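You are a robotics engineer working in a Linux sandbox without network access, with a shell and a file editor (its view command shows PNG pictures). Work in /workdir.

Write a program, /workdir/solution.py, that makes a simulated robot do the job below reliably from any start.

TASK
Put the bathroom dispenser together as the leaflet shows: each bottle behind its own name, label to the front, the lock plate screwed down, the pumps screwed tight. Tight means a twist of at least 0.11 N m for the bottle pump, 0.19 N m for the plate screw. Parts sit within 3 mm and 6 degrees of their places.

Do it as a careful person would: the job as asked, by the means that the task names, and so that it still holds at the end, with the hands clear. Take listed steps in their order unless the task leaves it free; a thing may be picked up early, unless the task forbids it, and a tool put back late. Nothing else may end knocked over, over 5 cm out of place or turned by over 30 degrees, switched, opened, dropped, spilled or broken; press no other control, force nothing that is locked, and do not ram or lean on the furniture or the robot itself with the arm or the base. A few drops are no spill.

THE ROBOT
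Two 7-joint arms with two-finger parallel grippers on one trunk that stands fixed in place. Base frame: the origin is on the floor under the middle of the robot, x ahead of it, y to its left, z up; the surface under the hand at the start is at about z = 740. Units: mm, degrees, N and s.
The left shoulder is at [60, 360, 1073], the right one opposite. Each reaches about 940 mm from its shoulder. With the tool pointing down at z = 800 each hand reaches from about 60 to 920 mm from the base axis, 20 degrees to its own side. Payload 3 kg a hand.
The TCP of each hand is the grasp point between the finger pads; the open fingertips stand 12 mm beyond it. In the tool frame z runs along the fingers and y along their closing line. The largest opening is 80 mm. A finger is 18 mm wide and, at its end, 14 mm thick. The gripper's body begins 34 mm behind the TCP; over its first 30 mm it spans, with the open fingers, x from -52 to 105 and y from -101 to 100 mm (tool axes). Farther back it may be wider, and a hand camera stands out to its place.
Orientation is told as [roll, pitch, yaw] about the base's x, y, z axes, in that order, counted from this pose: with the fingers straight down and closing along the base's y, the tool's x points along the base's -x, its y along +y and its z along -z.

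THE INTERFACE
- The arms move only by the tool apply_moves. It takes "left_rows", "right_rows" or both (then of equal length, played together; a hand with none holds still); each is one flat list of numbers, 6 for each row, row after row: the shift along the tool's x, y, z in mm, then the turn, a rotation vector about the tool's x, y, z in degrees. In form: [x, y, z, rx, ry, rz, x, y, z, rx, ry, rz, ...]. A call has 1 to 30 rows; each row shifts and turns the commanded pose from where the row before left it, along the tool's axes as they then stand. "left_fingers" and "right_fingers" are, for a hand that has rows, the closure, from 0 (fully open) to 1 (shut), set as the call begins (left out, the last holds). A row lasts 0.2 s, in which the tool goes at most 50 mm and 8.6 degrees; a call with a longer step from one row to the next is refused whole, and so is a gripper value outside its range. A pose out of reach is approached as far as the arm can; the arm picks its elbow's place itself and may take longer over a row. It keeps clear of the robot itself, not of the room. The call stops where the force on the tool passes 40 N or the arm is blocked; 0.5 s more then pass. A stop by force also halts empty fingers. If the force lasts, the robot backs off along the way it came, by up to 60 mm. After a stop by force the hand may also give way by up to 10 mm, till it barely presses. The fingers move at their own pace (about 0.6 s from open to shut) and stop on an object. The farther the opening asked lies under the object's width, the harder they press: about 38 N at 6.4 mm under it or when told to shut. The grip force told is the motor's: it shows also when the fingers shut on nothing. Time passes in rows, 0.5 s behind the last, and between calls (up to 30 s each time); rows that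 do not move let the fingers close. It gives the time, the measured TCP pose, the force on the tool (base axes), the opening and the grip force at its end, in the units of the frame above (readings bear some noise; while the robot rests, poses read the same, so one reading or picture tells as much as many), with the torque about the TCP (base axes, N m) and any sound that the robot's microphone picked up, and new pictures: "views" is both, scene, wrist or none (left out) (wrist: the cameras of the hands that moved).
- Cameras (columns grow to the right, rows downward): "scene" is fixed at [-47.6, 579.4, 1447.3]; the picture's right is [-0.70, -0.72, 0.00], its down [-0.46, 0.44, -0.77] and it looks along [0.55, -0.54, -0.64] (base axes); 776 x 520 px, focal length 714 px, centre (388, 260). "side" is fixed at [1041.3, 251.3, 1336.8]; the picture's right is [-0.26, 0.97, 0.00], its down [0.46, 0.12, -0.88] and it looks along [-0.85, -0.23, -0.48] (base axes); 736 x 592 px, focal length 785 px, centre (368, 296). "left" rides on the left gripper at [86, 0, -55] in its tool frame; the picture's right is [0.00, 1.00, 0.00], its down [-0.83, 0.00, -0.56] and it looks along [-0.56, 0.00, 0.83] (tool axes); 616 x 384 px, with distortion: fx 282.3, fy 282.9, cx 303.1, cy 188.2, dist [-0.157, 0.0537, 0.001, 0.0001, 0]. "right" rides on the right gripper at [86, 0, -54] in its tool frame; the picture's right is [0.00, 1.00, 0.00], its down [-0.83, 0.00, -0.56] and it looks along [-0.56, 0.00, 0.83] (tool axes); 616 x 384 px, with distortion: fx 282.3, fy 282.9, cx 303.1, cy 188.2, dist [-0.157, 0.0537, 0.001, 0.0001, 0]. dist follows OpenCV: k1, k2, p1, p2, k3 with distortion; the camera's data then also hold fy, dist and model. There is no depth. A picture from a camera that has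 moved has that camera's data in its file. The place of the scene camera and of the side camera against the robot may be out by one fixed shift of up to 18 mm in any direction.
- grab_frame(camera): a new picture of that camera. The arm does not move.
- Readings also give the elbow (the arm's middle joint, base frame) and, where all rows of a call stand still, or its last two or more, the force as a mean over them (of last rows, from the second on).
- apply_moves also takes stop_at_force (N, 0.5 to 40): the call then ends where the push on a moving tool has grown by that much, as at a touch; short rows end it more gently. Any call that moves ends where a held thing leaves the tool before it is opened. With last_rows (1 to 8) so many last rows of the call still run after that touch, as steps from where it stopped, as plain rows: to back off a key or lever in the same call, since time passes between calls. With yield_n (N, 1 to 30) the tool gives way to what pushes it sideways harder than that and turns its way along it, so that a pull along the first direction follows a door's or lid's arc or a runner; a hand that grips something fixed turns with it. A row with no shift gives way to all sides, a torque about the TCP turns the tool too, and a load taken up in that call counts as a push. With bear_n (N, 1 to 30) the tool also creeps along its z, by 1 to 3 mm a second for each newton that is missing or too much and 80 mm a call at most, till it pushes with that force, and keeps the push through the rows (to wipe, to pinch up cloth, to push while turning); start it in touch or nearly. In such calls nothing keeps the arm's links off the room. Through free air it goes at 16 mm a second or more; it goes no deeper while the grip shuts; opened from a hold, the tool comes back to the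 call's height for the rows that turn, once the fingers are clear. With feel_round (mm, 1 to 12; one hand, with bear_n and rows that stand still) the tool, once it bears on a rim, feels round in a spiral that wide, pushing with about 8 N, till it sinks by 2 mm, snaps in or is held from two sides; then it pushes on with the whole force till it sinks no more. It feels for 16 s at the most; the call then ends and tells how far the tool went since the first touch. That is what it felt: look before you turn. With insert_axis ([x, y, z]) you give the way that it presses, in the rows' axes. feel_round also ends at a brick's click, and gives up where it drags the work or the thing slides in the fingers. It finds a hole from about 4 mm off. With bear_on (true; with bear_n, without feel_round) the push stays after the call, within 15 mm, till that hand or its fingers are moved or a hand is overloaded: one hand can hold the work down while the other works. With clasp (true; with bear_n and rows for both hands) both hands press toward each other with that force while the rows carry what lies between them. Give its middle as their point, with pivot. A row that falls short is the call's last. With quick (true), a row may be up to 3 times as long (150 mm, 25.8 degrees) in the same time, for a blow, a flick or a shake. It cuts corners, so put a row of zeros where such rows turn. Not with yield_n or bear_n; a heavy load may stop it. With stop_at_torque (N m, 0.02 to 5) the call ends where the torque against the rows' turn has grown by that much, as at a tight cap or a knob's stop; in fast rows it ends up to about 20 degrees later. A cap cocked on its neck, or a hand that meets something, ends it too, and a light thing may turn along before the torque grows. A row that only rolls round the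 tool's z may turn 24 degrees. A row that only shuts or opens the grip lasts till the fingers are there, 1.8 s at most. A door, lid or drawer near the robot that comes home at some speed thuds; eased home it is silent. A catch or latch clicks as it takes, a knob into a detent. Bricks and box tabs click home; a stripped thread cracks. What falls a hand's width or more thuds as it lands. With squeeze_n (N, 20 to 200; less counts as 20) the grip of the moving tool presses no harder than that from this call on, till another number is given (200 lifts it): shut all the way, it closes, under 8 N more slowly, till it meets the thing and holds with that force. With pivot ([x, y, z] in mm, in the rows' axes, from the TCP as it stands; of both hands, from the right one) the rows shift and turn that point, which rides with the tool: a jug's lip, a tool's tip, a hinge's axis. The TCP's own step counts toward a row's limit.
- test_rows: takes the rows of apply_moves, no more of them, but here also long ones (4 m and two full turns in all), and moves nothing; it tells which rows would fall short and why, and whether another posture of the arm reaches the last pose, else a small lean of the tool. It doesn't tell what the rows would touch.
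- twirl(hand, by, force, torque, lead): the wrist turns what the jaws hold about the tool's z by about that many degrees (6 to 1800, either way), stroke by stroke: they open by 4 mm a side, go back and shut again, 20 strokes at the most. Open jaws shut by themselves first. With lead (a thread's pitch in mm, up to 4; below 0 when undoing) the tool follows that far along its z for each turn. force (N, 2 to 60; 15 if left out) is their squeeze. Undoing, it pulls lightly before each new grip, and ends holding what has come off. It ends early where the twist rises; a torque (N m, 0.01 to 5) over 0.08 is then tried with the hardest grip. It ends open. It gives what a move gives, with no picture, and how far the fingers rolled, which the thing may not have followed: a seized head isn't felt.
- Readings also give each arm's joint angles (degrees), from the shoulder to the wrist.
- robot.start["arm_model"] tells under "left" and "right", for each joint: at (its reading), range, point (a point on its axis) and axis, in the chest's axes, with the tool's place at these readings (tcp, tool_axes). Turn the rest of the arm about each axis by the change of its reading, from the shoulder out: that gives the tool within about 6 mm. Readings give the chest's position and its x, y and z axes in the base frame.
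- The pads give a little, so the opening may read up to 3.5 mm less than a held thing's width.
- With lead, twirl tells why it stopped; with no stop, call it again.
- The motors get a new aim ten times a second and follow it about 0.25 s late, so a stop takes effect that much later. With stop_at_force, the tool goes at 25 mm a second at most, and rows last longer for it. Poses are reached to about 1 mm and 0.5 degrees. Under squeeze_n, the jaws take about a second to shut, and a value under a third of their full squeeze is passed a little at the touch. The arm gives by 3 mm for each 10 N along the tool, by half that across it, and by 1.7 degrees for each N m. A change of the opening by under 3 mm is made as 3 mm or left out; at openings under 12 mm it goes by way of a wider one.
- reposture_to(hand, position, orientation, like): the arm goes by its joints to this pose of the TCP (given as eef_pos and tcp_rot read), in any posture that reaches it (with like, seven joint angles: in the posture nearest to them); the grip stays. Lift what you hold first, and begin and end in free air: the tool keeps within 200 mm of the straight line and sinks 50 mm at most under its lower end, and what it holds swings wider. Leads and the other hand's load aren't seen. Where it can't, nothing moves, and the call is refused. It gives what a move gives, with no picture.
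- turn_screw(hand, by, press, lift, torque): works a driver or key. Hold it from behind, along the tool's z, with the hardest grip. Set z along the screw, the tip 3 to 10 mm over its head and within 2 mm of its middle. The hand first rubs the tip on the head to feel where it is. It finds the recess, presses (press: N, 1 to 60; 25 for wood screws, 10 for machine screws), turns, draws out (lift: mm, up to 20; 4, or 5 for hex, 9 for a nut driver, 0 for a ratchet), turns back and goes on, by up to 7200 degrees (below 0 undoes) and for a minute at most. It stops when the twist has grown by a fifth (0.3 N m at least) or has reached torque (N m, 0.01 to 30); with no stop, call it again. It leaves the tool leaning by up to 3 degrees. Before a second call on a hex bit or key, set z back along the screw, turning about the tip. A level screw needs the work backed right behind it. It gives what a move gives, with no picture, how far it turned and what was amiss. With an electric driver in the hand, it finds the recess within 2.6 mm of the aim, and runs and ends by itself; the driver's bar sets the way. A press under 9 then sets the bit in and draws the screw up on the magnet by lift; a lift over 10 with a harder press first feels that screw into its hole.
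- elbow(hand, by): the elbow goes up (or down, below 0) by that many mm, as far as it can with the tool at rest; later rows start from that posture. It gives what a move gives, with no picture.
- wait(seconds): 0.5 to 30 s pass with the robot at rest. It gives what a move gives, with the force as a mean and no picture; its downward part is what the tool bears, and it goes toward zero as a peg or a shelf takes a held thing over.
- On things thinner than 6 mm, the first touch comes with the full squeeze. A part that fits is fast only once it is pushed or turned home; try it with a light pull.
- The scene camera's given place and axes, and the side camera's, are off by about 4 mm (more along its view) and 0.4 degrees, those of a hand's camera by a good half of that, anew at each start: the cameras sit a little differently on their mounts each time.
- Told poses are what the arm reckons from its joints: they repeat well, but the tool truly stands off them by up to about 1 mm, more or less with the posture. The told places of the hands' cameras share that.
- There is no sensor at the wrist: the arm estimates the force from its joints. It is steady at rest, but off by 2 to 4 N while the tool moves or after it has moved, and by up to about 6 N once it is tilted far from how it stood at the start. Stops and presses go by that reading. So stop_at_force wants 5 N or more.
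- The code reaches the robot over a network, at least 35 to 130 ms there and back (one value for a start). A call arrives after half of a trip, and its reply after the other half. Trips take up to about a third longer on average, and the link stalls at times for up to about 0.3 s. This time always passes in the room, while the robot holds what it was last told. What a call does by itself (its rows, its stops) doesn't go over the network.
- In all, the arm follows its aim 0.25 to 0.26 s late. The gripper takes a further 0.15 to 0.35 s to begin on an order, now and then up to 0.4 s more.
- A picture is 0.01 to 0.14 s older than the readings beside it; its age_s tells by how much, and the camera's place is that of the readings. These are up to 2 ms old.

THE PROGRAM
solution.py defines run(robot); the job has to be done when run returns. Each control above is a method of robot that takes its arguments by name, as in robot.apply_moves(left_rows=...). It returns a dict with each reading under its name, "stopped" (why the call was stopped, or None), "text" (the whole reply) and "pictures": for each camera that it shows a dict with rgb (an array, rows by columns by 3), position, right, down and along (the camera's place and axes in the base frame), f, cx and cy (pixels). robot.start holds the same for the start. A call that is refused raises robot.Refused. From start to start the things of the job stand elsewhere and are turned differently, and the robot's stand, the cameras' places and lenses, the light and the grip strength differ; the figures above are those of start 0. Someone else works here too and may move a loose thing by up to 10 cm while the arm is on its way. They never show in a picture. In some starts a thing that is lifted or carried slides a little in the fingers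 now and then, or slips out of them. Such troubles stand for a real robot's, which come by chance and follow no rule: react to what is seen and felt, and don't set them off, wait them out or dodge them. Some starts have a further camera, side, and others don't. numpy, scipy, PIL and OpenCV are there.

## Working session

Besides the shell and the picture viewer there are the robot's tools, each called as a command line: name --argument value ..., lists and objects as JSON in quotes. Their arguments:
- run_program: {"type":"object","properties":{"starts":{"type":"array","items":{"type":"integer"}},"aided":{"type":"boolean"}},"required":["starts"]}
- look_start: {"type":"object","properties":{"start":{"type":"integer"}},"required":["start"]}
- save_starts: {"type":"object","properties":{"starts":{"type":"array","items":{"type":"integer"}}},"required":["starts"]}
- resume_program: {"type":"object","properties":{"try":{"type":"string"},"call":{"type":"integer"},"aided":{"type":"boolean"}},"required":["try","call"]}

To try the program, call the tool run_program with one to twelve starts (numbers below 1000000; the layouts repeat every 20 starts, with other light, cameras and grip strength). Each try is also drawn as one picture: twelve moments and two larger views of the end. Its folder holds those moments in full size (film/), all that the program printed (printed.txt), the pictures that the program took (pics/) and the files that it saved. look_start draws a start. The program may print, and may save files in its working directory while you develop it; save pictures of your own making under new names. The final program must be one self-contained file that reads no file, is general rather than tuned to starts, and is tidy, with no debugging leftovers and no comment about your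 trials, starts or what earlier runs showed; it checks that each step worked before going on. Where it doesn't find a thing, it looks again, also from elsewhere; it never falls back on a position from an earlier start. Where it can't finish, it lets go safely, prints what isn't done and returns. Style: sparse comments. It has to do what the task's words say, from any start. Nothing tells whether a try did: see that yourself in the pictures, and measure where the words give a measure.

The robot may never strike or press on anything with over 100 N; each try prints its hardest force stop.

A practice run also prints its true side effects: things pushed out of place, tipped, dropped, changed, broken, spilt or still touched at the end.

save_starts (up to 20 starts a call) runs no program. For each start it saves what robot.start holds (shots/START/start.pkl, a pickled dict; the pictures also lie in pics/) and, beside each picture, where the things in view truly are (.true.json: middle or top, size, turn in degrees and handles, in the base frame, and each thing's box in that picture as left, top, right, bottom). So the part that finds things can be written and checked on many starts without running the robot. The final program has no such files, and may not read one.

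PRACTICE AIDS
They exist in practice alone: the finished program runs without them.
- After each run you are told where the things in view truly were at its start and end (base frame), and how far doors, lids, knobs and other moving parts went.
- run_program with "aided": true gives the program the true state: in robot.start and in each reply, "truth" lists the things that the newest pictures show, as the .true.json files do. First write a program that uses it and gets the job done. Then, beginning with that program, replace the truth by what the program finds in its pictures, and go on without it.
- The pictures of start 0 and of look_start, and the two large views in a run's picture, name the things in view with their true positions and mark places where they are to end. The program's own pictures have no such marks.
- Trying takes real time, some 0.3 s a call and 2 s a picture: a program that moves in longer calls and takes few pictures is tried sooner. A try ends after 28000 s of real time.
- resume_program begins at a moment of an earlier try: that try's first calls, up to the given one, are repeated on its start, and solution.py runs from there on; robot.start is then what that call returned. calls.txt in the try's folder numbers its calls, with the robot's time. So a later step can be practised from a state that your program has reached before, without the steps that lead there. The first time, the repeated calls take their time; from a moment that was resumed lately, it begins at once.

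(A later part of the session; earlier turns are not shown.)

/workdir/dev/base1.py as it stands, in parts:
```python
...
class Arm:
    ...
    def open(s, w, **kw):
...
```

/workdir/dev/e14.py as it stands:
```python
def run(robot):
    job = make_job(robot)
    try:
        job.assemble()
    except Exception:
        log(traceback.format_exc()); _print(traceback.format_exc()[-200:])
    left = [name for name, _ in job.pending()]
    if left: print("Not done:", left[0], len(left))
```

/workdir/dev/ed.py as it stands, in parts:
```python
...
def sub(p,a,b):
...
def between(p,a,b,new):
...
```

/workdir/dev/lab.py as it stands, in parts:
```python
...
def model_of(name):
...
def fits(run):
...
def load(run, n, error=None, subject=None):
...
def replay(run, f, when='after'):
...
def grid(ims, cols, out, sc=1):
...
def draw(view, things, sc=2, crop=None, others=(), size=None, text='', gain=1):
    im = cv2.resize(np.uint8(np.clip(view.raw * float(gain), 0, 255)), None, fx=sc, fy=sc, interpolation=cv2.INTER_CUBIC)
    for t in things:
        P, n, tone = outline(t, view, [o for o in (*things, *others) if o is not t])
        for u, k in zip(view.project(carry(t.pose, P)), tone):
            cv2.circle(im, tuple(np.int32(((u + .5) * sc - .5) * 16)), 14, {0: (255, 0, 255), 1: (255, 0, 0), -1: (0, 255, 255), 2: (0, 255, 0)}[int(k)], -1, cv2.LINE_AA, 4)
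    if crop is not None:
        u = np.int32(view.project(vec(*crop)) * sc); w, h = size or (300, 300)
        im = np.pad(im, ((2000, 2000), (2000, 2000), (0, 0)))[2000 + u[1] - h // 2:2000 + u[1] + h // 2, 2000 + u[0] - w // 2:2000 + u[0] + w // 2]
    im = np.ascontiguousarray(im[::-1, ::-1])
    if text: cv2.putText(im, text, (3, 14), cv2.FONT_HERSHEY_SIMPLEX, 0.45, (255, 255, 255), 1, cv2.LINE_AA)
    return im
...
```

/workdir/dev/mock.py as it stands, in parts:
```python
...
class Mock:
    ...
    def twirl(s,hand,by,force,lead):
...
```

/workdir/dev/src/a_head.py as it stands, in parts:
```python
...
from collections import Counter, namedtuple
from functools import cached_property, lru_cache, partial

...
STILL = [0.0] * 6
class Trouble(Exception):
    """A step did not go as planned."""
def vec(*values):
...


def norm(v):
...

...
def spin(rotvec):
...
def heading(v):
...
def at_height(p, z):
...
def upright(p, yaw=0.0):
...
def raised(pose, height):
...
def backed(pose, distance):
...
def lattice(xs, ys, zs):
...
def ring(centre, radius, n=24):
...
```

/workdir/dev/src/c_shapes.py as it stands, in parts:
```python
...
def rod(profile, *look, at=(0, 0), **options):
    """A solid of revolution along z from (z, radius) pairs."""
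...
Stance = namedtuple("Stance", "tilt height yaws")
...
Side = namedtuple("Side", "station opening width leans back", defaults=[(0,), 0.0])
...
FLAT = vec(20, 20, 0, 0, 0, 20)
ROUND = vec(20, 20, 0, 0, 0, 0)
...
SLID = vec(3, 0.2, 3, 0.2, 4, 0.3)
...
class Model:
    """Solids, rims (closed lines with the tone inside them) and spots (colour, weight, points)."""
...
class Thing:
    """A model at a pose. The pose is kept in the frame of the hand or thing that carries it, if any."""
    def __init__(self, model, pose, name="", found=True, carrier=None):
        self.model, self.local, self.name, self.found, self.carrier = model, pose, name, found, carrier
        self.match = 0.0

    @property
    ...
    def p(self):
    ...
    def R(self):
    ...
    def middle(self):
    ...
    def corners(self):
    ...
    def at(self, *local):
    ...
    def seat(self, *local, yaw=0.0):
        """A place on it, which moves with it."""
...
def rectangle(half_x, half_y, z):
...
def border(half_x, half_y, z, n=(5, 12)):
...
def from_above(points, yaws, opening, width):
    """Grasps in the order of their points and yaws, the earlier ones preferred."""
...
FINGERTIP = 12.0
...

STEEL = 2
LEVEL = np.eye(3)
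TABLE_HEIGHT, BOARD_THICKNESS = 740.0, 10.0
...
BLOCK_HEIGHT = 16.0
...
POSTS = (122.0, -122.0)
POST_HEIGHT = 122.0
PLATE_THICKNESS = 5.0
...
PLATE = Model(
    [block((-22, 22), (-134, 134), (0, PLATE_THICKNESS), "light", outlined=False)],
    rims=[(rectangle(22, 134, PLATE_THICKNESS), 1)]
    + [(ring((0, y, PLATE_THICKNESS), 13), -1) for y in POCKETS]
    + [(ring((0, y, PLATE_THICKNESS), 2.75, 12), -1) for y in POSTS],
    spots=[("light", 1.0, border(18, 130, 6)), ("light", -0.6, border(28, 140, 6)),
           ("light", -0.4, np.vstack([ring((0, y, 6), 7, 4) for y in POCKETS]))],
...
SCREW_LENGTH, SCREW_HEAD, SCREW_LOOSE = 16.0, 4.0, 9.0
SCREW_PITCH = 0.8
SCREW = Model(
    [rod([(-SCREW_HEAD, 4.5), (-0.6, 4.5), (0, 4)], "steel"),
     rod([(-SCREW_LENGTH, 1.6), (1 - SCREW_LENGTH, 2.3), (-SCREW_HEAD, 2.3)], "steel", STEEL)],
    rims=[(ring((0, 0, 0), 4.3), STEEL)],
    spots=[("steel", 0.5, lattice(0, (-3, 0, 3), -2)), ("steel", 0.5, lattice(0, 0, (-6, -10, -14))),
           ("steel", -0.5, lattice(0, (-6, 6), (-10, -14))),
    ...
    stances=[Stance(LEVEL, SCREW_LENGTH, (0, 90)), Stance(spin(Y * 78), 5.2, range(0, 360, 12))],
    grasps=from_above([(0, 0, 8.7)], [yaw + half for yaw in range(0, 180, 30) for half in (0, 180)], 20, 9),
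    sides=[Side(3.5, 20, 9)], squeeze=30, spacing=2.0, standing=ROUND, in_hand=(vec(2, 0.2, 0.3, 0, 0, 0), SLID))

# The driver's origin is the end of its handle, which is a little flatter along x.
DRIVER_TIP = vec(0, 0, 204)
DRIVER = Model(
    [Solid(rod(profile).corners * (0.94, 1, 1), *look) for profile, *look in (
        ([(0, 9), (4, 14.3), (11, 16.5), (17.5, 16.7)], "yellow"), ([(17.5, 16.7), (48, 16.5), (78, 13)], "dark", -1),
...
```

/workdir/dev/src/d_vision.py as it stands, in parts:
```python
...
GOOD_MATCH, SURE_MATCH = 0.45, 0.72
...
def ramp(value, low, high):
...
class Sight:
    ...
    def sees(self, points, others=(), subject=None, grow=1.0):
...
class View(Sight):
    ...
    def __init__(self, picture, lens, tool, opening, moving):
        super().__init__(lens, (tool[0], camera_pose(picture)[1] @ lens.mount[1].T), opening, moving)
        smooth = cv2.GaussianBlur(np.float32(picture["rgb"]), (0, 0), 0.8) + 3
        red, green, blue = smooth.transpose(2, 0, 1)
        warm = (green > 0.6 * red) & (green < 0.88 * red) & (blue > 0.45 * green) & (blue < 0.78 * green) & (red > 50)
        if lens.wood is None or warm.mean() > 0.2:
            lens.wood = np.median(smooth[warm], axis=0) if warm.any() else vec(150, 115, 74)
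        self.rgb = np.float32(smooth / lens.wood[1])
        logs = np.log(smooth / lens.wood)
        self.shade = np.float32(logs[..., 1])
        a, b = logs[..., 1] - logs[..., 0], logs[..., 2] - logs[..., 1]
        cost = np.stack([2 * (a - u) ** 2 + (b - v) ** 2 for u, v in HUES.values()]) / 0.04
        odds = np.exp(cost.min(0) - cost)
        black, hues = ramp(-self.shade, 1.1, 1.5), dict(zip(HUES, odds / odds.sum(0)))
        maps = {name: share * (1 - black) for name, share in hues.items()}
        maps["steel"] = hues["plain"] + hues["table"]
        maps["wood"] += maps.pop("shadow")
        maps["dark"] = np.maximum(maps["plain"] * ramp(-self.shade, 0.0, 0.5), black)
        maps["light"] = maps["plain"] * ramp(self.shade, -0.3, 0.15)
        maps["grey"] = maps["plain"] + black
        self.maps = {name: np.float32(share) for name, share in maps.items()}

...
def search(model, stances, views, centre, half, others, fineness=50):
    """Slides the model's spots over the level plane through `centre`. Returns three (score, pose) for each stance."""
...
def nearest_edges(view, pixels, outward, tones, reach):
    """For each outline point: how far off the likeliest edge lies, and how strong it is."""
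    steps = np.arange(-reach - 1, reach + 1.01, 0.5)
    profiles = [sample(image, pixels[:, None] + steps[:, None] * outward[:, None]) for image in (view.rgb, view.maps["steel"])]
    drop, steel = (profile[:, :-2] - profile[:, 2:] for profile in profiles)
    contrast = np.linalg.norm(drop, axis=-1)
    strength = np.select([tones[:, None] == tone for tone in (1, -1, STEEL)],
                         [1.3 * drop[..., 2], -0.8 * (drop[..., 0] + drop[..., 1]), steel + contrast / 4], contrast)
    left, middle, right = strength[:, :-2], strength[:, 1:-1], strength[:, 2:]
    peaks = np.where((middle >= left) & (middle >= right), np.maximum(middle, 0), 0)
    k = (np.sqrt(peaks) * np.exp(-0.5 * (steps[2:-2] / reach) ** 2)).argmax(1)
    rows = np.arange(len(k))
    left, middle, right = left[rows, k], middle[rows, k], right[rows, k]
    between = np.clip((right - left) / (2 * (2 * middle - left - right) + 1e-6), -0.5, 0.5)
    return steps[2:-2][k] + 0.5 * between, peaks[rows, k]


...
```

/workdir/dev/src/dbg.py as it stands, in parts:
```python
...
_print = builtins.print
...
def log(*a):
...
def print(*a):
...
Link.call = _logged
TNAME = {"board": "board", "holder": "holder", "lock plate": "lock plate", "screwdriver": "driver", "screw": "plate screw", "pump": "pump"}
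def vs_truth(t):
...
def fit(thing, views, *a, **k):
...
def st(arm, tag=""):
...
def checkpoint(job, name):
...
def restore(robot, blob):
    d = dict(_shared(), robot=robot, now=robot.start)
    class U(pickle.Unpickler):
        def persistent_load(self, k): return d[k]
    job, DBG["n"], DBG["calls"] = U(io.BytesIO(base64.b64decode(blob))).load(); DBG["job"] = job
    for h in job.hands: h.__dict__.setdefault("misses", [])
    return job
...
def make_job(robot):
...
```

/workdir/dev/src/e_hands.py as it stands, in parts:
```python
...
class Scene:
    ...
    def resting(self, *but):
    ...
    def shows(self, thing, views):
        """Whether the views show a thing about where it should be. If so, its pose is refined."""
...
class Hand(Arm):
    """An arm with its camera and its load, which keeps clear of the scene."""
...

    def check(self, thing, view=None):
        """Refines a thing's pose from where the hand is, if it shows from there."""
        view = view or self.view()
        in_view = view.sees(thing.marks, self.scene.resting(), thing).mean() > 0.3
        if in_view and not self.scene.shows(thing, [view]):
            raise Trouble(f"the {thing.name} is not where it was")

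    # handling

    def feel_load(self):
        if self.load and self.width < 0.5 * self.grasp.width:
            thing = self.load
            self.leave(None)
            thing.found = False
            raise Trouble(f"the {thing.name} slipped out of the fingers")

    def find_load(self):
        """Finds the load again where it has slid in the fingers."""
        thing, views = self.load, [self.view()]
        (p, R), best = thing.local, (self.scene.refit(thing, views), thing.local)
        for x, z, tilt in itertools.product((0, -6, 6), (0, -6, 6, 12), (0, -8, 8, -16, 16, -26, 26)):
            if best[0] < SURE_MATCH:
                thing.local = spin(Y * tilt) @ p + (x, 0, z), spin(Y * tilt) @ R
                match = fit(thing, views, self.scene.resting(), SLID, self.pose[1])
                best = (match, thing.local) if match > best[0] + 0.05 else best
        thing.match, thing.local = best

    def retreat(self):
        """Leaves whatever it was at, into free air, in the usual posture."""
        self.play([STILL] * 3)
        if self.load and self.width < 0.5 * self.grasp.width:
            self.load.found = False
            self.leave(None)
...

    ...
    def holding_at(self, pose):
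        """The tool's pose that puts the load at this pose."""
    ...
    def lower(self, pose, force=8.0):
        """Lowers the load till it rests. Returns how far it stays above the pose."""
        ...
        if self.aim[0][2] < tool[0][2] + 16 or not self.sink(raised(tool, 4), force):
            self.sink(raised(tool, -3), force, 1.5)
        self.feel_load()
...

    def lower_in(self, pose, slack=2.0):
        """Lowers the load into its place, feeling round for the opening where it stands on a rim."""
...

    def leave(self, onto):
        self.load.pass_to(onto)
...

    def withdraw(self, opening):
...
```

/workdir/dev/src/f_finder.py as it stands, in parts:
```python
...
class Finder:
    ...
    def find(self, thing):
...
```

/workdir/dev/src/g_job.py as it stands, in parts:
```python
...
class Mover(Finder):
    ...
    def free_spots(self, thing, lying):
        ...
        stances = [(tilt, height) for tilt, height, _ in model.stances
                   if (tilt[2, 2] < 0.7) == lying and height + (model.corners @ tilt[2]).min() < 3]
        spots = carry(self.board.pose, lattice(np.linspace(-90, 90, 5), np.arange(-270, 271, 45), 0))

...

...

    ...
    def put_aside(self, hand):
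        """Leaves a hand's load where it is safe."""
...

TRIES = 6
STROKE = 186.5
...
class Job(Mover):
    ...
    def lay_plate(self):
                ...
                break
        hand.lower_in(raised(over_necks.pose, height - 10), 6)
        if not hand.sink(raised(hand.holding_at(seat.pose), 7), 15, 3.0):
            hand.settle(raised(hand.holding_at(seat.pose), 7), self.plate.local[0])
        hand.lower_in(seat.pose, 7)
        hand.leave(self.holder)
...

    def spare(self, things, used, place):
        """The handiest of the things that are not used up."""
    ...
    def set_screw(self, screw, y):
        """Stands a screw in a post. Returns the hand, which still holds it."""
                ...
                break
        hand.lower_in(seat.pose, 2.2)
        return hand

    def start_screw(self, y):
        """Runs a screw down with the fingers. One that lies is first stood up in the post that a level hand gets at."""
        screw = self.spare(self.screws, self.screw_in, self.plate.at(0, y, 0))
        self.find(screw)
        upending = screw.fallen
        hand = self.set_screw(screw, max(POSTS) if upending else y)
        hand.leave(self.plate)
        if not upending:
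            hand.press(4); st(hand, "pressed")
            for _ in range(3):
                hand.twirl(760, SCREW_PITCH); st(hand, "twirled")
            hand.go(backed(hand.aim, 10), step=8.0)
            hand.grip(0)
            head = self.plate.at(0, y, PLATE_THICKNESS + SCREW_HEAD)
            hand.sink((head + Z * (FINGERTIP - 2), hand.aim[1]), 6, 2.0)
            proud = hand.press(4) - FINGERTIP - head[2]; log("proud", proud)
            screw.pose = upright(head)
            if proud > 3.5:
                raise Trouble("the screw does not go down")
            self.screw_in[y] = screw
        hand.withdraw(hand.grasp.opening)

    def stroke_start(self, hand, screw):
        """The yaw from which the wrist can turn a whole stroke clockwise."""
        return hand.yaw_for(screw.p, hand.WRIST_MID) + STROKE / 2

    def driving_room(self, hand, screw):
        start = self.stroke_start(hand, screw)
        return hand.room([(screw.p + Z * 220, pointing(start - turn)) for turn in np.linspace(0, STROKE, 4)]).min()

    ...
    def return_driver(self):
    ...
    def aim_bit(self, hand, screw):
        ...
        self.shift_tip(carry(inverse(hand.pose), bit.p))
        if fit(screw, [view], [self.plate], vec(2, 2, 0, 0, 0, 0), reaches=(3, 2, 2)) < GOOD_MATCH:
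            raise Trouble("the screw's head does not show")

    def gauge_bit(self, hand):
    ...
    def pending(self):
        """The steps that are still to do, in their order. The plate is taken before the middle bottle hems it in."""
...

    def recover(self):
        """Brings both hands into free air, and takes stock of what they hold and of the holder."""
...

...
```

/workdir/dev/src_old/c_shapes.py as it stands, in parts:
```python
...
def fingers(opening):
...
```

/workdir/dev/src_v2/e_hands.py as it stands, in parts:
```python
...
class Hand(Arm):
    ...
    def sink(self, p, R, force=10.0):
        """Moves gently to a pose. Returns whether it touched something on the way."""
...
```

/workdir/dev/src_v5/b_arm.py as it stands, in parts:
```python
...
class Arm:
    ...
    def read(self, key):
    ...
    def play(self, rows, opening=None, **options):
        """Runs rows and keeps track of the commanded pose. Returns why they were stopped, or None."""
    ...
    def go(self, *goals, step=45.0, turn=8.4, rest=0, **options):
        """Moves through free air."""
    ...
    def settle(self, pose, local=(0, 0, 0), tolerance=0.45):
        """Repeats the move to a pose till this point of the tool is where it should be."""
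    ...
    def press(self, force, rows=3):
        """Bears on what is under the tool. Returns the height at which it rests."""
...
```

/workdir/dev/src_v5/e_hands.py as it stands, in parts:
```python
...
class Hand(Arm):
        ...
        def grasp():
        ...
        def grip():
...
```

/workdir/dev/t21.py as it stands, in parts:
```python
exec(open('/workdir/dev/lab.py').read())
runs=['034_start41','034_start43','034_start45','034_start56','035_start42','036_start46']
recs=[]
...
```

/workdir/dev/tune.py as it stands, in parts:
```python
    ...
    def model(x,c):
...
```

View /workdir/viz/m1.png

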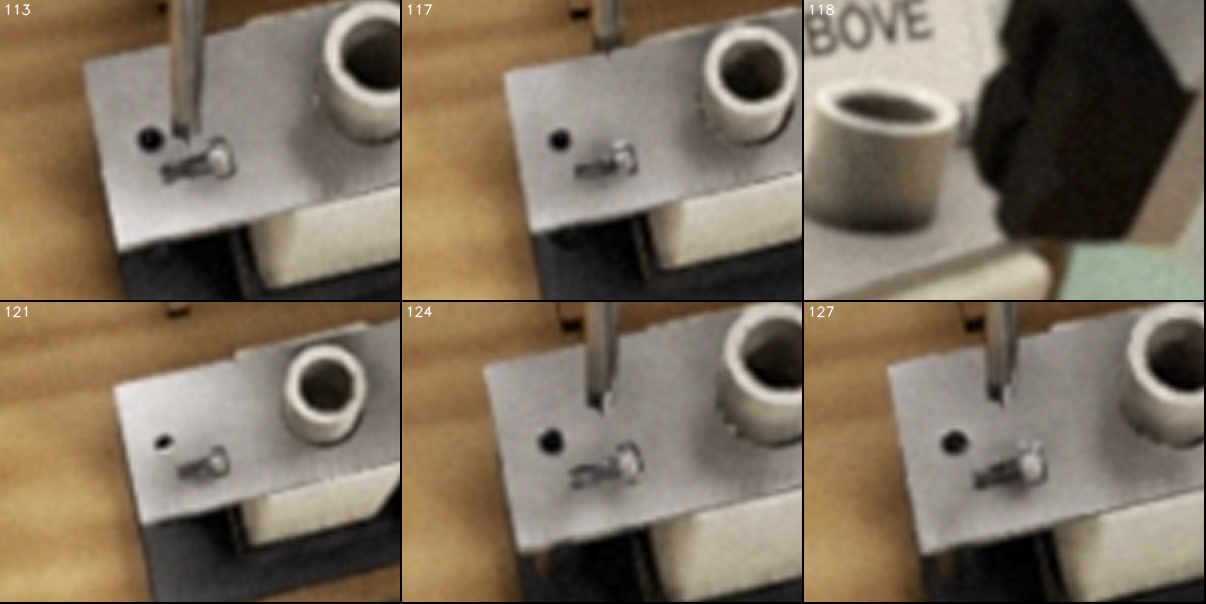

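```bash
cd /workdir; cat > /tmp/p.py <<'EOF'
exec(open('/workdir/dev/ed.py').read())
# plate tone
sub('c_shapes.py','STEEL = 2\n','STEEL, SHINY = 2, 3\n')
sub('c_shapes.py','rims=[(rectangle(22, 134, PLATE_THICKNESS), 1)]','rims=[(rectangle(22, 134, PLATE_THICKNESS), SHINY)]')
sub('c_shapes.py','spots=[("light", 1.0, border(18, 130, 6)), ("light", -0.6,','spots=[("light", 0.9, border(18, 130, 6)), ("grey", 0.1, border(18, 130, 6)), ("light", -0.6,')
between('d_vision.py','    strength = np.select(','    left, middle, right = strength[:, :-2]','''    kinds = {1: 1.3 * drop[..., 2], -1: -0.8 * (drop[..., 0] + drop[..., 1]), STEEL: steel + contrast / 4,
             SHINY: np.maximum(1.3 * drop[..., 2], 0.4 * steel + contrast / 4)}
    strength = np.select([tones[:, None] == tone for tone in kinds], list(kinds.values()), contrast)
''')
sub('lab.py' if False else '../lab.py','2: (0, 255, 0)}','2: (0, 255, 0), 3: (255, 0, 0)}')
# specks
sub('d_vision.py','''        self.maps = {name''','''        maps["speck"] = ramp(np.abs(np.log(smooth / (cv2.medianBlur(picture["rgb"], 25) + 3.0))).max(-1), 0.15, 0.4)
        self.maps = {name''')
between('c_shapes.py','    spots=[("steel", 0.5, lattice(0, (-3, 0, 3), -2))','    grasps=from_above([(0, 0, 8.7)]','''    spots=[(colour, weight, points) for colour in ("steel", "speck") for weight, points in (
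        (0.25, lattice(0, (-3, 0, 3), -2)), (0.25, lattice(0, 0, (-6, -10, -14))), (-0.25, lattice(0, (-7, 7), (-10, -14))),
        (-0.25, vec((0, 0, 5), (0, 9, -2), (0, -9, -2), (0, 0, -21))))],
    stances=[Stance(tilt, level + height, yaws) for level in (0, -BOARD_THICKNESS, 10.5, POST_HEIGHT + PLATE_THICKNESS)
             for tilt, height, yaws in ((LEVEL, SCREW_LENGTH, (0, 90)), (spin(Y * 78), 5.2, range(0, 360, 12)))],
''')
sub('c_shapes.py','sides=[Side(3.5, 20, 9)]','sides=[Side(3.5, 20, 9, back=7)]')
sub('g_job.py','and height + (model.corners @ tilt[2]).min() < 3]','and abs(height + (model.corners @ tilt[2]).min()) < 3]')
# doubt
sub('c_shapes.py','        self.match = 0.0\n','        self.match, self.doubted = 0.0, None\n')
between('e_hands.py','    def check(self','    # handling','''    def check(self, thing, view=None):
        """Refines a thing's pose from where the hand is. A doubt that another look has cleared is not raised twice."""
        view = view or self.view()
        in_view = view.sees(thing.marks, self.scene.resting(), thing).mean() > 0.3
        if in_view and not self.scene.shows(thing, [view]):
            if thing.doubted is None or norm(thing.doubted - thing.local[0]) > 3:
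                thing.doubted = thing.local[0]
                raise Trouble(f"the {thing.name} is not where it was")

''')
between('e_hands.py','    def find_load(self','    def retreat(self','''    def find_load(self):
        """Finds the load again where it has slid in the fingers."""
        thing, views = self.load, [self.view()]
        if self.scene.shows(thing, views):
            return
        (p, R), best = thing.local, (GOOD_MATCH, thing.local)
        step, thing.doubted = min(6, np.ptp(thing.model.corners[:, 2]) / 8), None
        for x, z, tilt in itertools.product((0, -1, 1), (0, -1, 1, 2), (0, -8, 8, -16, 16, -26, 26)):
            thing.local = spin(Y * tilt) @ p + step * vec(x, 0, z), spin(Y * tilt) @ R
            match = fit(thing, views, self.scene.resting(), SLID, self.pose[1]) - 0.03 * norm([x, z, tilt / 10])
            best = (match, thing.local) if match > best[0] else best
        thing.local = best[1]

''')
# lowering
sub('e_hands.py','self.sink(raised(tool, -3), force, 1.5)','self.sink(raised(tool, -9), force, 1.5)')
between('e_hands.py','    def lower_in(self','    def leave(self','''    def lower_in(self, pose, slack=2.0, depth=5.0):
        """Lowers the load into its place, feeling round for the opening where it stands on a rim."""
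        gap, before = self.lower(pose), np.inf
        while slack < gap < before - 2:
            self.play([STILL] * 2, bear_n=6, feel_round=3, insert_axis=(self.aim[1].T @ -Z).tolist())
            before, gap = gap, self.lower((at_height(self.load.p, pose[0][2]), self.load.R))
        if not -depth < gap <= slack:
            raise Trouble(f"the {self.load.name} does not come to rest in its place")

''')
sub('g_job.py','''        hand.lower_in(raised(over_necks.pose, height - 10), 6)
        if not hand.sink(raised(hand.holding_at(seat.pose), 7), 15, 3.0):
            hand.settle(raised(hand.holding_at(seat.pose), 7), self.plate.local[0])
''','''        hand.lower_in(raised(over_necks.pose, height - 9), 5, np.inf)
        if not hand.sink(raised(hand.holding_at(seat.pose), 6), 15, 3.0):
            hand.settle(raised(hand.holding_at(seat.pose), 6), self.plate.local[0])
''')
sub('g_job.py','hand.lower_in(seat.pose, 2.2)','hand.lower_in(seat.pose, 2.2, 3)')
between('g_job.py','    def start_screw(self','    def stroke_start(','''    def start_screw(self, y):
        """Puts a screw in. One that lies is first stood up in the post that a level hand gets at."""
        screw = self.spare(self.screws, self.screw_in, self.plate.at(0, y, 0))
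        self.find(screw)
        upending = screw.fallen
        hand = self.set_screw(screw, max(POSTS) if upending else y)
        hand.leave(self.plate)
        if not upending:
            self.run_down(hand, screw, y)
        hand.withdraw(hand.grasp.opening)

    def run_down(self, hand, screw, y):
        """Turns a screw in with the fingers, then feels how far its head stands proud."""
        hand.press(4); st(hand, "pressed")
        for _ in range(3):
            hand.twirl(760, SCREW_PITCH); st(hand, "twirled")
            if hand.width < 8:
                raise Trouble("the screw does not stay in its hole")
        hand.go(backed(hand.aim, 10), step=8.0)
        hand.grip(0)
        head = self.plate.at(0, y, PLATE_THICKNESS + SCREW_HEAD)
        hand.sink((head + Z * (FINGERTIP - 7), hand.aim[1]), 6, 1.5)
        proud = hand.pose[0][2] - FINGERTIP - head[2]; log("proud", proud)
        screw.pose = upright(head + Z * np.clip(proud, 0, SCREW_LOOSE - SCREW_HEAD))
        if not -2.5 < proud < 3.5:
            raise Trouble("the screw does not go down its thread")
        self.screw_in[y] = screw

''')
sub('g_job.py','''        if fit(screw, [view], [self.plate], vec(2, 2, 0, 0, 0, 0), reaches=(3, 2, 2)) < GOOD_MATCH:
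            raise Trouble("the screw's head does not show")
''','''        in_hole = screw.local
        if fit(screw, [view], [self.plate], vec(2, 2, 0, 0, 0, 0), reaches=(3, 2, 2)) < GOOD_MATCH:
            screw.local = in_hole
''')
between('g_job.py','    def recover(self',None,'''    def let_go(self, hand):
        if hand.load is self.driver:
            self.return_driver()
        else:
            self.put_aside(hand)

    def recover(self, afresh):
        """Brings both hands into free air and takes stock. To begin afresh, they put down what they were working with."""
        for hand in sorted(self.hands, key=lambda hand: bool(hand.load)):
            hand.retreat()
        for hand in self.hands:
            if hand.load:
                hand.find_load()
        if self.pocket:
            self.find(self.holder)
        for hand in self.hands:
            if afresh and hand.load and (hand.load is not self.plate or self.done.issuperset(self.bottles)):
                self.let_go(hand)

    def assemble(self):
        tries, failed = Counter(), None
        while max(tries.values(), default=0) < TRIES:
            name = "take stock"
            try:
                if failed:
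                    self.recover(afresh=tries[failed] % 3 == 0)
                name, step = next(self.pending(), (None, None))
                if not step:
                    return
                checkpoint(self, name)
                step()
                failed = None
            except Trouble as trouble:
                print(f"Could not {name}: {trouble}.")
                tries[name] += 1
                failed = name

    def give_up(self):
        """Puts down what the hands hold and takes them away, as far as that can be done."""
        for action in (Hand.retreat, self.let_go, Hand.park):
            for hand in self.hands:
                if hand.load or action != self.let_go:
                    with suppress(Trouble):
                        action(hand)
''')
sub('a_head.py','from functools','from contextlib import suppress\nfrom functools')
sub('g_job.py','TRIES = 6','TRIES = 8')
sub('dbg.py','''    for h in job.hands: h.__dict__''','''    Thing.doubted = None
    for h in job.hands: h.__dict__''')
open('/workdir/dev/e14.py','w').write('''def run(robot):
    job = make_job(robot)
    try:
        job.assemble()
    except Exception:
        log(traceback.format_exc()); _print(traceback.format_exc()[-200:])
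    left = [name for name, _ in job.pending()]
    if left: print("Not done:", left[0], len(left)); job.give_up()
''')
EOF
python3 /tmp/p.py; cat > dev/t22.py <<'EOF'
# screws: old fits with the new model, and the search on the plate
exec(open('/workdir/dev/lab.py').read())
runs=['034_start41','034_start43','034_start45','034_start56','035_start42','036_start46']
D=[]
for r in runs:
    for f in fits(r):
        if f['name']=='screw' and len(f['views'])==1 and f['match']>0.45:
            t,v,o=replay(r,f,'after'); m=fit(t,v,o,vec(1,1,0,0,0,0),reaches=(2,))
            D.append((m-f['match'],m,r[-2:],f['views'][0]))
print(len(D),[(round(a,2),round(b,2),c,d) for a,b,c,d in sorted(D)[:6]])
r='036_start46'; f=[f for f in fits(r) if f['name']=='lock plate'][-1]
others=[Thing(model_of(n),p,n) for n,p in f['others'] if not(n=='screw' and p[0][1]<0)]+[Thing(PLATE,f['after'],'lock plate')]
for ns in ([113],[117],[121],[113,117,121]):
    views=[load(r,n) for n in ns]
    t0=time.time(); res=search(SCREW,SCREW.stances,views,vec(560,-50,749.5),(160,140),others)
    out=[]
    for k,rank in enumerate(res):
        for s,pose in rank:
            t=Thing(SCREW,pose); m=fit(t,views,others,FLAT if t.lies else ROUND); out.append((round(float(m),2),round(float(s),2),k,t.middle.round(0).tolist()))
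    print(ns,'%.1fs'%(time.time()-t0),sorted(out)[::-1][:4])
EOF
python3 dev/t22.py
```

```text
188 [(np.float32(-0.07), np.float32(0.72), '41', 65), (np.float32(-0.07), np.float32(0.52), '46', 90), (np.float32(-0.06), np.float32(0.73), '56', 62), (np.float32(-0.05), np.float32(0.53), '43', 72), (np.float32(-0.04), np.float32(0.89), '42', 91), (np.float32(-0.04), np.float32(0.86), '45', 79)]
[113] 1.0s [(0.57, 0.41, 6, [556.0, -78.0, 884.0]), (0.56, 0.53, 7, [438.0, -72.0, 880.0]), (0.56, 0.48, 6, [451.0, -69.0, 884.0]), (0.55, 0.41, 6, [578.0, -66.0, 884.0])]
[117] 1.0s [(0.57, 0.48, 6, [555.0, -78.0, 884.0]), (0.51, 0.53, 7, [432.0, 90.0, 880.0]), (0.5, 0.48, 7, [428.0, -69.0, 880.0]), (0.5, 0.4, 4, [604.0, -78.0, 768.0])]
[121] 1.0s [(0.72, 0.34, 1, [621.0, -120.0, 753.0]), (0.7, 0.35, 3, [620.0, -120.0, 743.0]), (0.68, 0.36, 1, [621.0, -125.0, 753.0]), (0.65, 0.46, 6, [427.0, -168.0, 884.0])]
[113, 117, 121] 2.5s [(0.61, 0.31, 0, [418.0, -147.0, 758.0]), (0.53, 0.45, 6, [555.0, -78.0, 884.0]), (0.51, 0.36, 4, [604.0, -78.0, 768.0]), (0.48, 0.46, 6, [426.0, -60.0, 884.0])]
```

```bash
cd /workdir; cat > /tmp/v.py <<'EOF'
exec(open('/workdir/dev/lab.py').read())
ims=[]
for r,n in (('036_start46',117),('036_start46',121),('035_start42',76),('035_start42',77)):
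    v=load(r,n); ims.append(np.uint8(v.maps['speck']*255)[::-1,::-1])
grid(ims,2,'m1.png')
EOF
python3 /tmp/v.py
```

```text
(no output)
```

View /workdir/viz/m1.png

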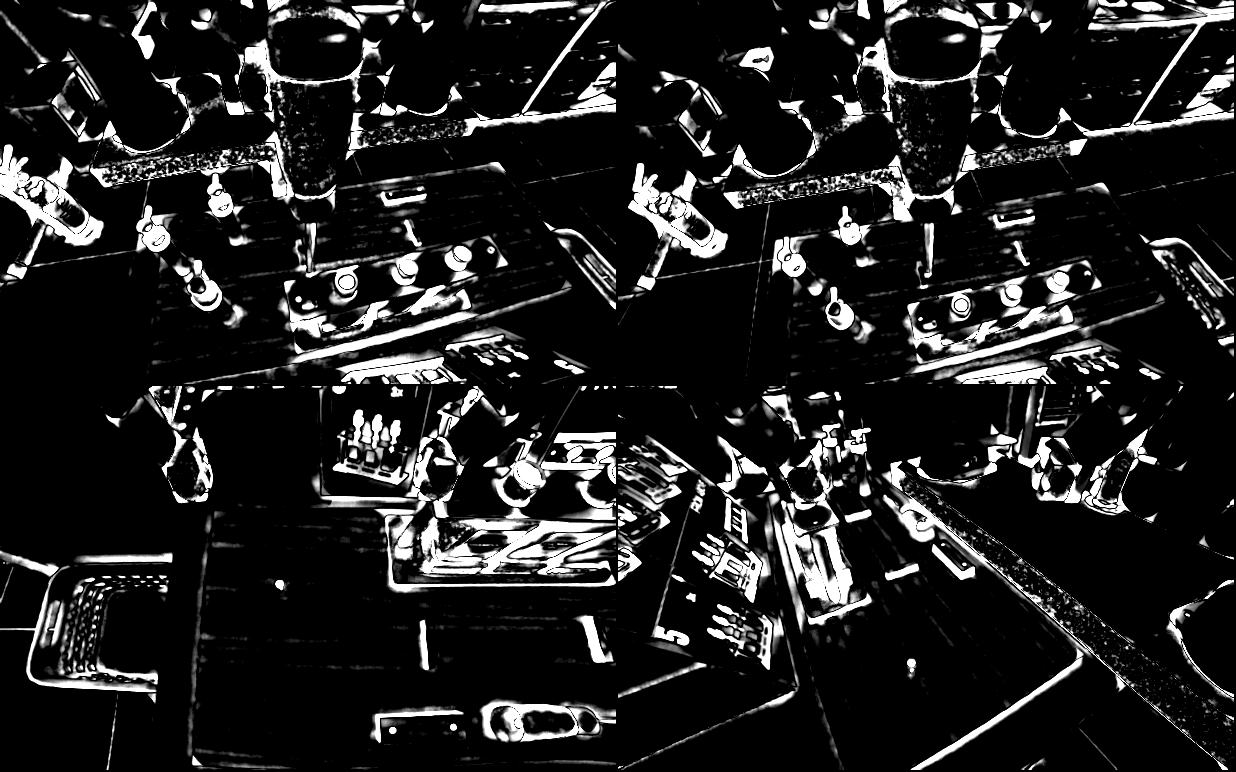

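```bash
cd /workdir; cat > /tmp/p.py <<'EOF'
exec(open('/workdir/dev/ed.py').read())
sub('d_vision.py','''ramp(np.abs(np.log(smooth / (cv2.medianBlur(picture["rgb"], 25) + 3.0))).max(-1), 0.15, 0.4)''','''ramp(cv2.morphologyEx(self.shade, cv2.MORPH_BLACKHAT, np.ones((15, 15))), 0.1, 0.35)''')
between('c_shapes.py','SCREW = Model(','    grasps=from_above([(0, 0, 8.7)]','''

def screw_model(colour, levels):
    return Model(
    [rod([(-SCREW_HEAD, 4.5), (-0.6, 4.5), (0, 4)], "steel"),
     rod([(-SCREW_LENGTH, 1.6), (1 - SCREW_LENGTH, 2.3), (-SCREW_HEAD, 2.3)], "steel", STEEL)],
    rims=[(ring((0, 0, 0), 4.3), STEEL)],
    spots=[(colour, 0.5, lattice(0, (-3, 0, 3), -2)), (colour, 0.5, lattice(0, 0, (-6, -10, -14))),
           (colour, -0.5, lattice(0, (-6, 6), (-10, -14))),
           (colour, -0.5, vec((0, 0, 4), (0, 8, -2), (0, -8, -2), (0, 0, -20)))],
    stances=[Stance(tilt, level + height, yaws) for level in levels
             for tilt, height, yaws in ((LEVEL, SCREW_LENGTH, (0, 90)), (spin(Y * 78), 5.2, range(0, 360, 12)))],
''')
sub('c_shapes.py','''in_hand=(vec(2, 0.2, 0.3, 0, 0, 0), SLID))
''','''in_hand=(vec(2, 0.2, 0.3, 0, 0, 0), SLID))


SCREW = screw_model("steel", (0, BLOCK_HEIGHT))
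STRAY_SCREW = screw_model("speck", (POST_HEIGHT + PLATE_THICKNESS, -BOARD_THICKNESS))
''')
EOF
python3 /tmp/p.py; cat > dev/t22.py <<'EOF'
exec(open('/workdir/dev/lab.py').read())
r='036_start46'; f=[f for f in fits(r) if f['name']=='lock plate'][-1]
plate=Thing(PLATE,f['after'],'lock plate')
others=[Thing(model_of(n),p,n) for n,p in f['others'] if not(n=='screw' and p[0][1]<0)]+[plate]
for ns in ([113],[117],[121],[113,117,121]):
    views=[load(r,n) for n in ns]
    t0=time.time(); res=search(STRAY_SCREW,STRAY_SCREW.stances[:2],views,at_height(plate.p,749.5),(26,136),others)
    out=[]
    for k,rank in enumerate(res):
        for s,pose in rank:
            t=Thing(SCREW,pose); m=fit(t,views,others,FLAT if t.lies else ROUND,reaches=(3,2,2)); out.append((round(float(s),2),round(float(m),2),k,t.middle.round(0).tolist(),round(heading(t.R[:,2]))))
    print(ns,'%.1fs'%(time.time()-t0),sorted(out)[::-1][:4])
EOF
python3 dev/t22.py
```

```text
[113] 0.1s [(0.77, 0.58, 1, [570.0, -68.0, 880.0], 32), (0.76, 0.28, 1, [556.0, 42.0, 880.0], -40), (0.75, 0.0, 1, [596.0, 70.0, 880.0], 134), (0.72, 0.41, 0, [570.0, -69.0, 884.0], 0)]
[117] 0.1s [(0.81, 0.38, 1, [578.0, -59.0, 880.0], -113), (0.75, 0.22, 1, [576.0, -30.0, 880.0], -132), (0.74, 0.44, 1, [574.0, -65.0, 880.0], 41), (0.72, 0.49, 0, [573.0, -68.0, 884.0], 0)]
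[121] 0.1s [(0.78, 0.61, 1, [578.0, -59.0, 880.0], 92), (0.74, 0.42, 1, [577.0, -58.0, 880.0], -61), (0.71, 0.23, 1, [555.0, 41.0, 880.0], -59), (0.66, 0.63, 0, [565.0, 165.0, 884.0], 0)]
[113, 117, 121] 0.3s [(0.75, 0.35, 1, [577.0, -59.0, 880.0], -66), (0.74, 0.04, 1, [591.0, 78.0, 880.0], -80), (0.73, 0.22, 1, [555.0, 40.0, 880.0], -40), (0.69, 0.24, 0, [568.0, -69.0, 884.0], 0)]
```

```bash
cd /workdir; cat > /tmp/p.py <<'EOF'
exec(open('/workdir/dev/ed.py').read())
between('d_vision.py','        maps["speck"]','        self.maps = {name','')
between('c_shapes.py','\n\ndef screw_model','    grasps=from_above([(0, 0, 8.7)]','''SCREW = Model(
    [rod([(-SCREW_HEAD, 4.5), (-0.6, 4.5), (0, 4)], "steel"),
     rod([(-SCREW_LENGTH, 1.6), (1 - SCREW_LENGTH, 2.3), (-SCREW_HEAD, 2.3)], "steel", STEEL)],
    rims=[(ring((0, 0, 0), 4.3), STEEL)],
    spots=[("steel", 0.5, lattice(0, (-3, 0, 3), -2)), ("steel", 0.5, lattice(0, 0, (-6, -10, -14))),
           ("steel", -0.5, lattice(0, (-6, 6), (-10, -14))),
           ("steel", -0.5, vec((0, 0, 4), (0, 8, -2), (0, -8, -2), (0, 0, -20)))],
    stances=[Stance(tilt, level + height, yaws) for level in (0, BLOCK_HEIGHT)
             for tilt, height, yaws in ((LEVEL, SCREW_LENGTH, (0, 90)), (spin(Y * 78), 5.2, range(0, 360, 12)))],
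''')
sub('c_shapes.py','''

SCREW = screw_model("steel", (0, BLOCK_HEIGHT))
STRAY_SCREW = screw_model("speck", (POST_HEIGHT + PLATE_THICKNESS, -BOARD_THICKNESS))
''','')
EOF
python3 /tmp/p.py; sed -n '/^# A screw/,/^# The driver/p' dev/src/c_shapes.py; dev/mk.sh dev/src/dbg.py dev/e14.py
cat > dev/sum.sh <<'EOF'
#!/bin/bash
# sum.sh RUN: short account of each start's log
for d in /workdir/runs/$1*; do echo "--- $(basename $d)"; grep -E "PRINT|INJECT|heard: (thud|cra)|Error|passed|blocked| # (shift|stand_up|put_aside)" $d/log.txt | cut -c1-${W:-125} | head -${N:-14}; done
EOF
chmod +x dev/sum.sh
```

```text
# A screw's origin is the top of its head.
SCREW_LENGTH, SCREW_HEAD, SCREW_LOOSE = 16.0, 4.0, 9.0
SCREW_PITCH = 0.8
SCREW = Model(
    [rod([(-SCREW_HEAD, 4.5), (-0.6, 4.5), (0, 4)], "steel"),
     rod([(-SCREW_LENGTH, 1.6), (1 - SCREW_LENGTH, 2.3), (-SCREW_HEAD, 2.3)], "steel", STEEL)],
    rims=[(ring((0, 0, 0), 4.3), STEEL)],
    spots=[("steel", 0.5, lattice(0, (-3, 0, 3), -2)), ("steel", 0.5, lattice(0, 0, (-6, -10, -14))),
           ("steel", -0.5, lattice(0, (-6, 6), (-10, -14))),
           ("steel", -0.5, vec((0, 0, 4), (0, 8, -2), (0, -8, -2), (0, 0, -20)))],
    stances=[Stance(tilt, level + height, yaws) for level in (0, BLOCK_HEIGHT)
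             for tilt, height, yaws in ((LEVEL, SCREW_LENGTH, (0, 90)), (spin(Y * 78), 5.2, range(0, 360, 12)))],
    grasps=from_above([(0, 0, 8.7)], [yaw + half for yaw in range(0, 180, 30) for half in (0, 180)], 20, 9),
    sides=[Side(3.5, 20, 9, back=7)], squeeze=30, spacing=2.0, standing=ROUND, in_hand=(vec(2, 0.2, 0.3, 0, 0, 0), SLID))

# The driver's origin is the end of its handle, which is a little flatter along x.
2276 solution.py
```

run_program --starts '[40,44,47,49]' --aided true

```text
start 40: the program ran to its end; ended at 318 s after 170 calls; force stops 0; side effects: none; picture: runs/037_start40/film.png
truly, at the start (base frame, mm): shampoo dispenser bottle middle [353.0, 350.0, 817.0], turned -90.0 degrees; shower gel dispenser bottle middle [498.0, 340.0, 817.0], turned -90.0 degrees; lotion dispenser bottle middle [431.0, 248.0, 817.0], turned 115.0 degrees; lock plate middle [408.0, 50.0, 764.0], turned -90.0 degrees; bottle pump middle [351.0, -155.0, 823.0], turned -90.0 degrees; bottle pump middle [391.0, -191.0, 764.0], turned 63.0 degrees; bottle pump middle [501.0, -145.0, 765.0], turned -65.0 degrees; plate screw middle [328.0, 195.0, 762.0], turned -90.0 degrees; plate screw middle [328.0, 135.0, 762.0], turned -90.0 degrees; cross screwdriver middle [328.0, -10.0, 765.0], turned -90.0 degrees; dispenser holder middle [513.0, 50.0, 811.0], turned -90.0 degrees; dispenser job board middle [428.0, 50.0, 800.0], turned -90.0 degrees; dispenser leaflet middle [690.0, 59.0, 873.0], turned -90.0 degrees
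truly, at the end (base frame, mm): shampoo dispenser bottle middle [353.0, 350.0, 817.0], turned -90.0 degrees; shower gel dispenser bottle middle [498.0, 340.0, 817.0], turned -90.0 degrees; lotion dispenser bottle middle [431.0, 248.0, 817.0], turned 115.0 degrees; lock plate middle [408.0, 50.0, 764.0], turned -90.0 degrees; bottle pump middle [351.0, -155.0, 823.0], turned -90.0 degrees; bottle pump middle [391.0, -191.0, 764.0], turned 63.0 degrees; bottle pump middle [501.0, -145.0, 765.0], turned -65.0 degrees; plate screw middle [328.0, 195.0, 762.0], turned -90.0 degrees; plate screw middle [328.0, 135.0, 762.0], turned -90.0 degrees
Could not find the parts: the board with the holder and the plate was not found.
Could not find the parts: the board with the holder and the plate was not found.
Could not find the parts: the board with the holder and the plate was not found.
Could not find the parts: the board with the holder and the plate was not found.
Could not find the parts: the board with the holder and the plate was not found.
Could not find the parts: the board with the holder and the plate was not found.
Could not find the parts: the board with the holder and the plate was not found.
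Could not find the parts: the board with the holder and the plate was not found.
Not done: find the parts 17

start 44: the program ran to its end; ended at 326 s after 170 calls; force stops 0; side effects: none; picture: runs/037_start44/film.png
truly, at the start (base frame, mm): shampoo dispenser bottle middle [303.0, 300.0, 817.0], turned -90.0 degrees; shower gel dispenser bottle middle [455.0, 308.0, 817.0], turned -112.0 degrees; lotion dispenser bottle middle [356.0, 224.0, 817.0], turned 163.0 degrees; lock plate middle [358.0, 0.0, 764.0], turned -90.0 degrees; bottle pump middle [301.0, -205.0, 823.0], turned -90.0 degrees; bottle pump middle [345.0, -266.0, 764.0], turned -79.0 degrees; bottle pump middle [431.0, -225.0, 823.0], turned -90.0 degrees; plate screw middle [263.0, 207.0, 753.0], turned 87.0 degrees; dispenser leaflet middle [640.0, -24.0, 873.0], turned -91.0 degrees; dispenser holder middle [463.0, 0.0, 811.0], turned -90.0 degrees; dispenser job board middle [378.0, 0.0, 800.0], turned -90.0 degrees
truly, at the end (base frame, mm): shampoo dispenser bottle middle [303.0, 300.0, 817.0], turned -90.0 degrees; shower gel dispenser bottle middle [455.0, 308.0, 817.0], turned -112.0 degrees; lotion dispenser bottle middle [356.0, 224.0, 817.0], turned 163.0 degrees; lock plate middle [358.0, 0.0, 764.0], turned -90.0 degrees; bottle pump middle [301.0, -205.0, 823.0], turned -90.0 degrees; bottle pump middle [345.0, -266.0, 764.0], turned -79.0 degrees; bottle pump middle [431.0, -225.0, 823.0], turned -90.0 degrees; plate screw middle [263.0, 207.0, 753.0], turned 87.0 degrees; plate screw middle [278.0, 85.0, 762.0], turned -90.0 degrees
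Could not find the parts: the board with the holder and the plate was not found.
Could not find the parts: the board with the holder and the plate was not found.
Could not find the parts: the board with the holder and the plate was not found.
Could not find the parts: the board with the holder and the plate was not found.
Could not find the parts: the board with the holder and the plate was not found.
Could not find the parts: the board with the holder and the plate was not found.
Could not find the parts: the board with the holder and the plate was not found.
Could not find the parts: the board with the holder and the plate was not found.
Not done: find the parts 17

start 47: the program ran to its end; ended at 320 s after 170 calls; force stops 0; side effects: none; picture: runs/037_start47/film.png
truly, at the start (base frame, mm): shampoo dispenser bottle middle [353.0, 200.0, 817.0], turned -90.0 degrees; shower gel dispenser bottle middle [498.0, 190.0, 817.0], turned -90.0 degrees; lotion dispenser bottle middle [418.0, 105.0, 817.0], turned -90.0 degrees; lock plate middle [408.0, -100.0, 764.0], turned -90.0 degrees; bottle pump middle [351.0, -305.0, 823.0], turned -90.0 degrees; bottle pump middle [404.0, -345.0, 764.0], turned 59.0 degrees; bottle pump middle [481.0, -325.0, 823.0], turned -90.0 degrees; plate screw middle [328.0, 45.0, 762.0], turned -90.0 degrees; plate screw middle [328.0, -15.0, 762.0], turned -90.0 degrees; dispenser leaflet middle [684.0, -82.0, 873.0], turned -91.0 degrees; dispenser holder middle [513.0, -100.0, 811.0], turned -90.0 degrees; dispenser job board middle [428.0, -100.0, 800.0], turned -90.0 degrees; cross screwdriver middle [328.0, -160.0, 765.0], turned -90.0 degrees
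truly, at the end (base frame, mm): shampoo dispenser bottle middle [353.0, 200.0, 817.0], turned -90.0 degrees; shower gel dispenser bottle middle [498.0, 190.0, 817.0], turned -90.0 degrees; lotion dispenser bottle middle [418.0, 105.0, 817.0], turned -90.0 degrees; lock plate middle [408.0, -100.0, 764.0], turned -90.0 degrees; bottle pump middle [351.0, -305.0, 823.0], turned -90.0 degrees; bottle pump middle [404.0, -345.0, 764.0], turned 59.0 degrees; bottle pump middle [481.0, -325.0, 823.0], turned -90.0 degrees; plate screw middle [328.0, 45.0, 762.0], turned -90.0 degrees; plate screw middle [328.0, -15.0, 762.0], turned -90.0 degrees
Could not find the parts: the board with the holder and the plate was not found.
Could not find the parts: the board with the holder and the plate was not found.
Could not find the parts: the board with the holder and the plate was not found.
Could not find the parts: the board with the holder and the plate was not found.
Could not find the parts: the board with the holder and the plate was not found.
Could not find the parts: the board with the holder and the plate was not found.
Could not find the parts: the board with the holder and the plate was not found.
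Could not find the parts: the board with the holder and the plate was not found.
Not done: find the parts 17

start 49: the program ran to its end; ended at 321 s after 170 calls; force stops 0; side effects: none; picture: runs/037_start49/film.png
truly, at the start (base frame, mm): shampoo dispenser bottle middle [449.0, 175.0, 817.0], turned 82.0 degrees; shower gel dispenser bottle middle [598.0, 190.0, 817.0], turned -90.0 degrees; lotion dispenser bottle middle [518.0, 105.0, 817.0], turned -90.0 degrees; lock plate middle [508.0, -100.0, 764.0], turned -90.0 degrees; bottle pump middle [451.0, -305.0, 823.0], turned -90.0 degrees; bottle pump middle [491.0, -395.0, 823.0], turned -90.0 degrees; bottle pump middle [581.0, -325.0, 823.0], turned -90.0 degrees; plate screw middle [447.0, 88.0, 754.0], turned -56.0 degrees; plate screw middle [428.0, -15.0, 762.0], turned -90.0 degrees; cross screwdriver middle [428.0, -160.0, 765.0], turned -90.0 degrees; dispenser job board middle [528.0, -100.0, 800.0], turned -90.0 degrees; dispenser holder middle [613.0, -100.0, 811.0], turned -90.0 degrees; dispenser leaflet middle [785.0, -100.0, 873.0], turned -90.0 degrees
truly, at the end (base frame, mm): shampoo dispenser bottle middle [449.0, 175.0, 817.0], turned 82.0 degrees; shower gel dispenser bottle middle [598.0, 190.0, 817.0], turned -90.0 degrees; lotion dispenser bottle middle [518.0, 105.0, 817.0], turned -90.0 degrees; lock plate middle [508.0, -100.0, 764.0], turned -90.0 degrees; bottle pump middle [451.0, -305.0, 823.0], turned -90.0 degrees; bottle pump middle [491.0, -395.0, 823.0], turned -90.0 degrees; bottle pump middle [581.0, -325.0, 823.0], turned -90.0 degrees; plate screw middle [447.0, 88.0, 754.0], turned -56.0 degrees; plate screw middle [428.0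, -15.0, 762.0], turned -90.0 degrees
Could not find the parts: the board with the holder and the plate was not found.
Could not find the parts: the board with the holder and the plate was not found.
Could not find the parts: the board with the holder and the plate was not found.
Could not find the parts: the board with the holder and the plate was not found.
Could not find the parts: the board with the holder and the plate was not found.
Could not find the parts: the board with the holder and the plate was not found.
Could not find the parts: the board with the holder and the plate was not found.
Could not find the parts: the board with the holder and the plate was not found.
Not done: find the parts 17
```

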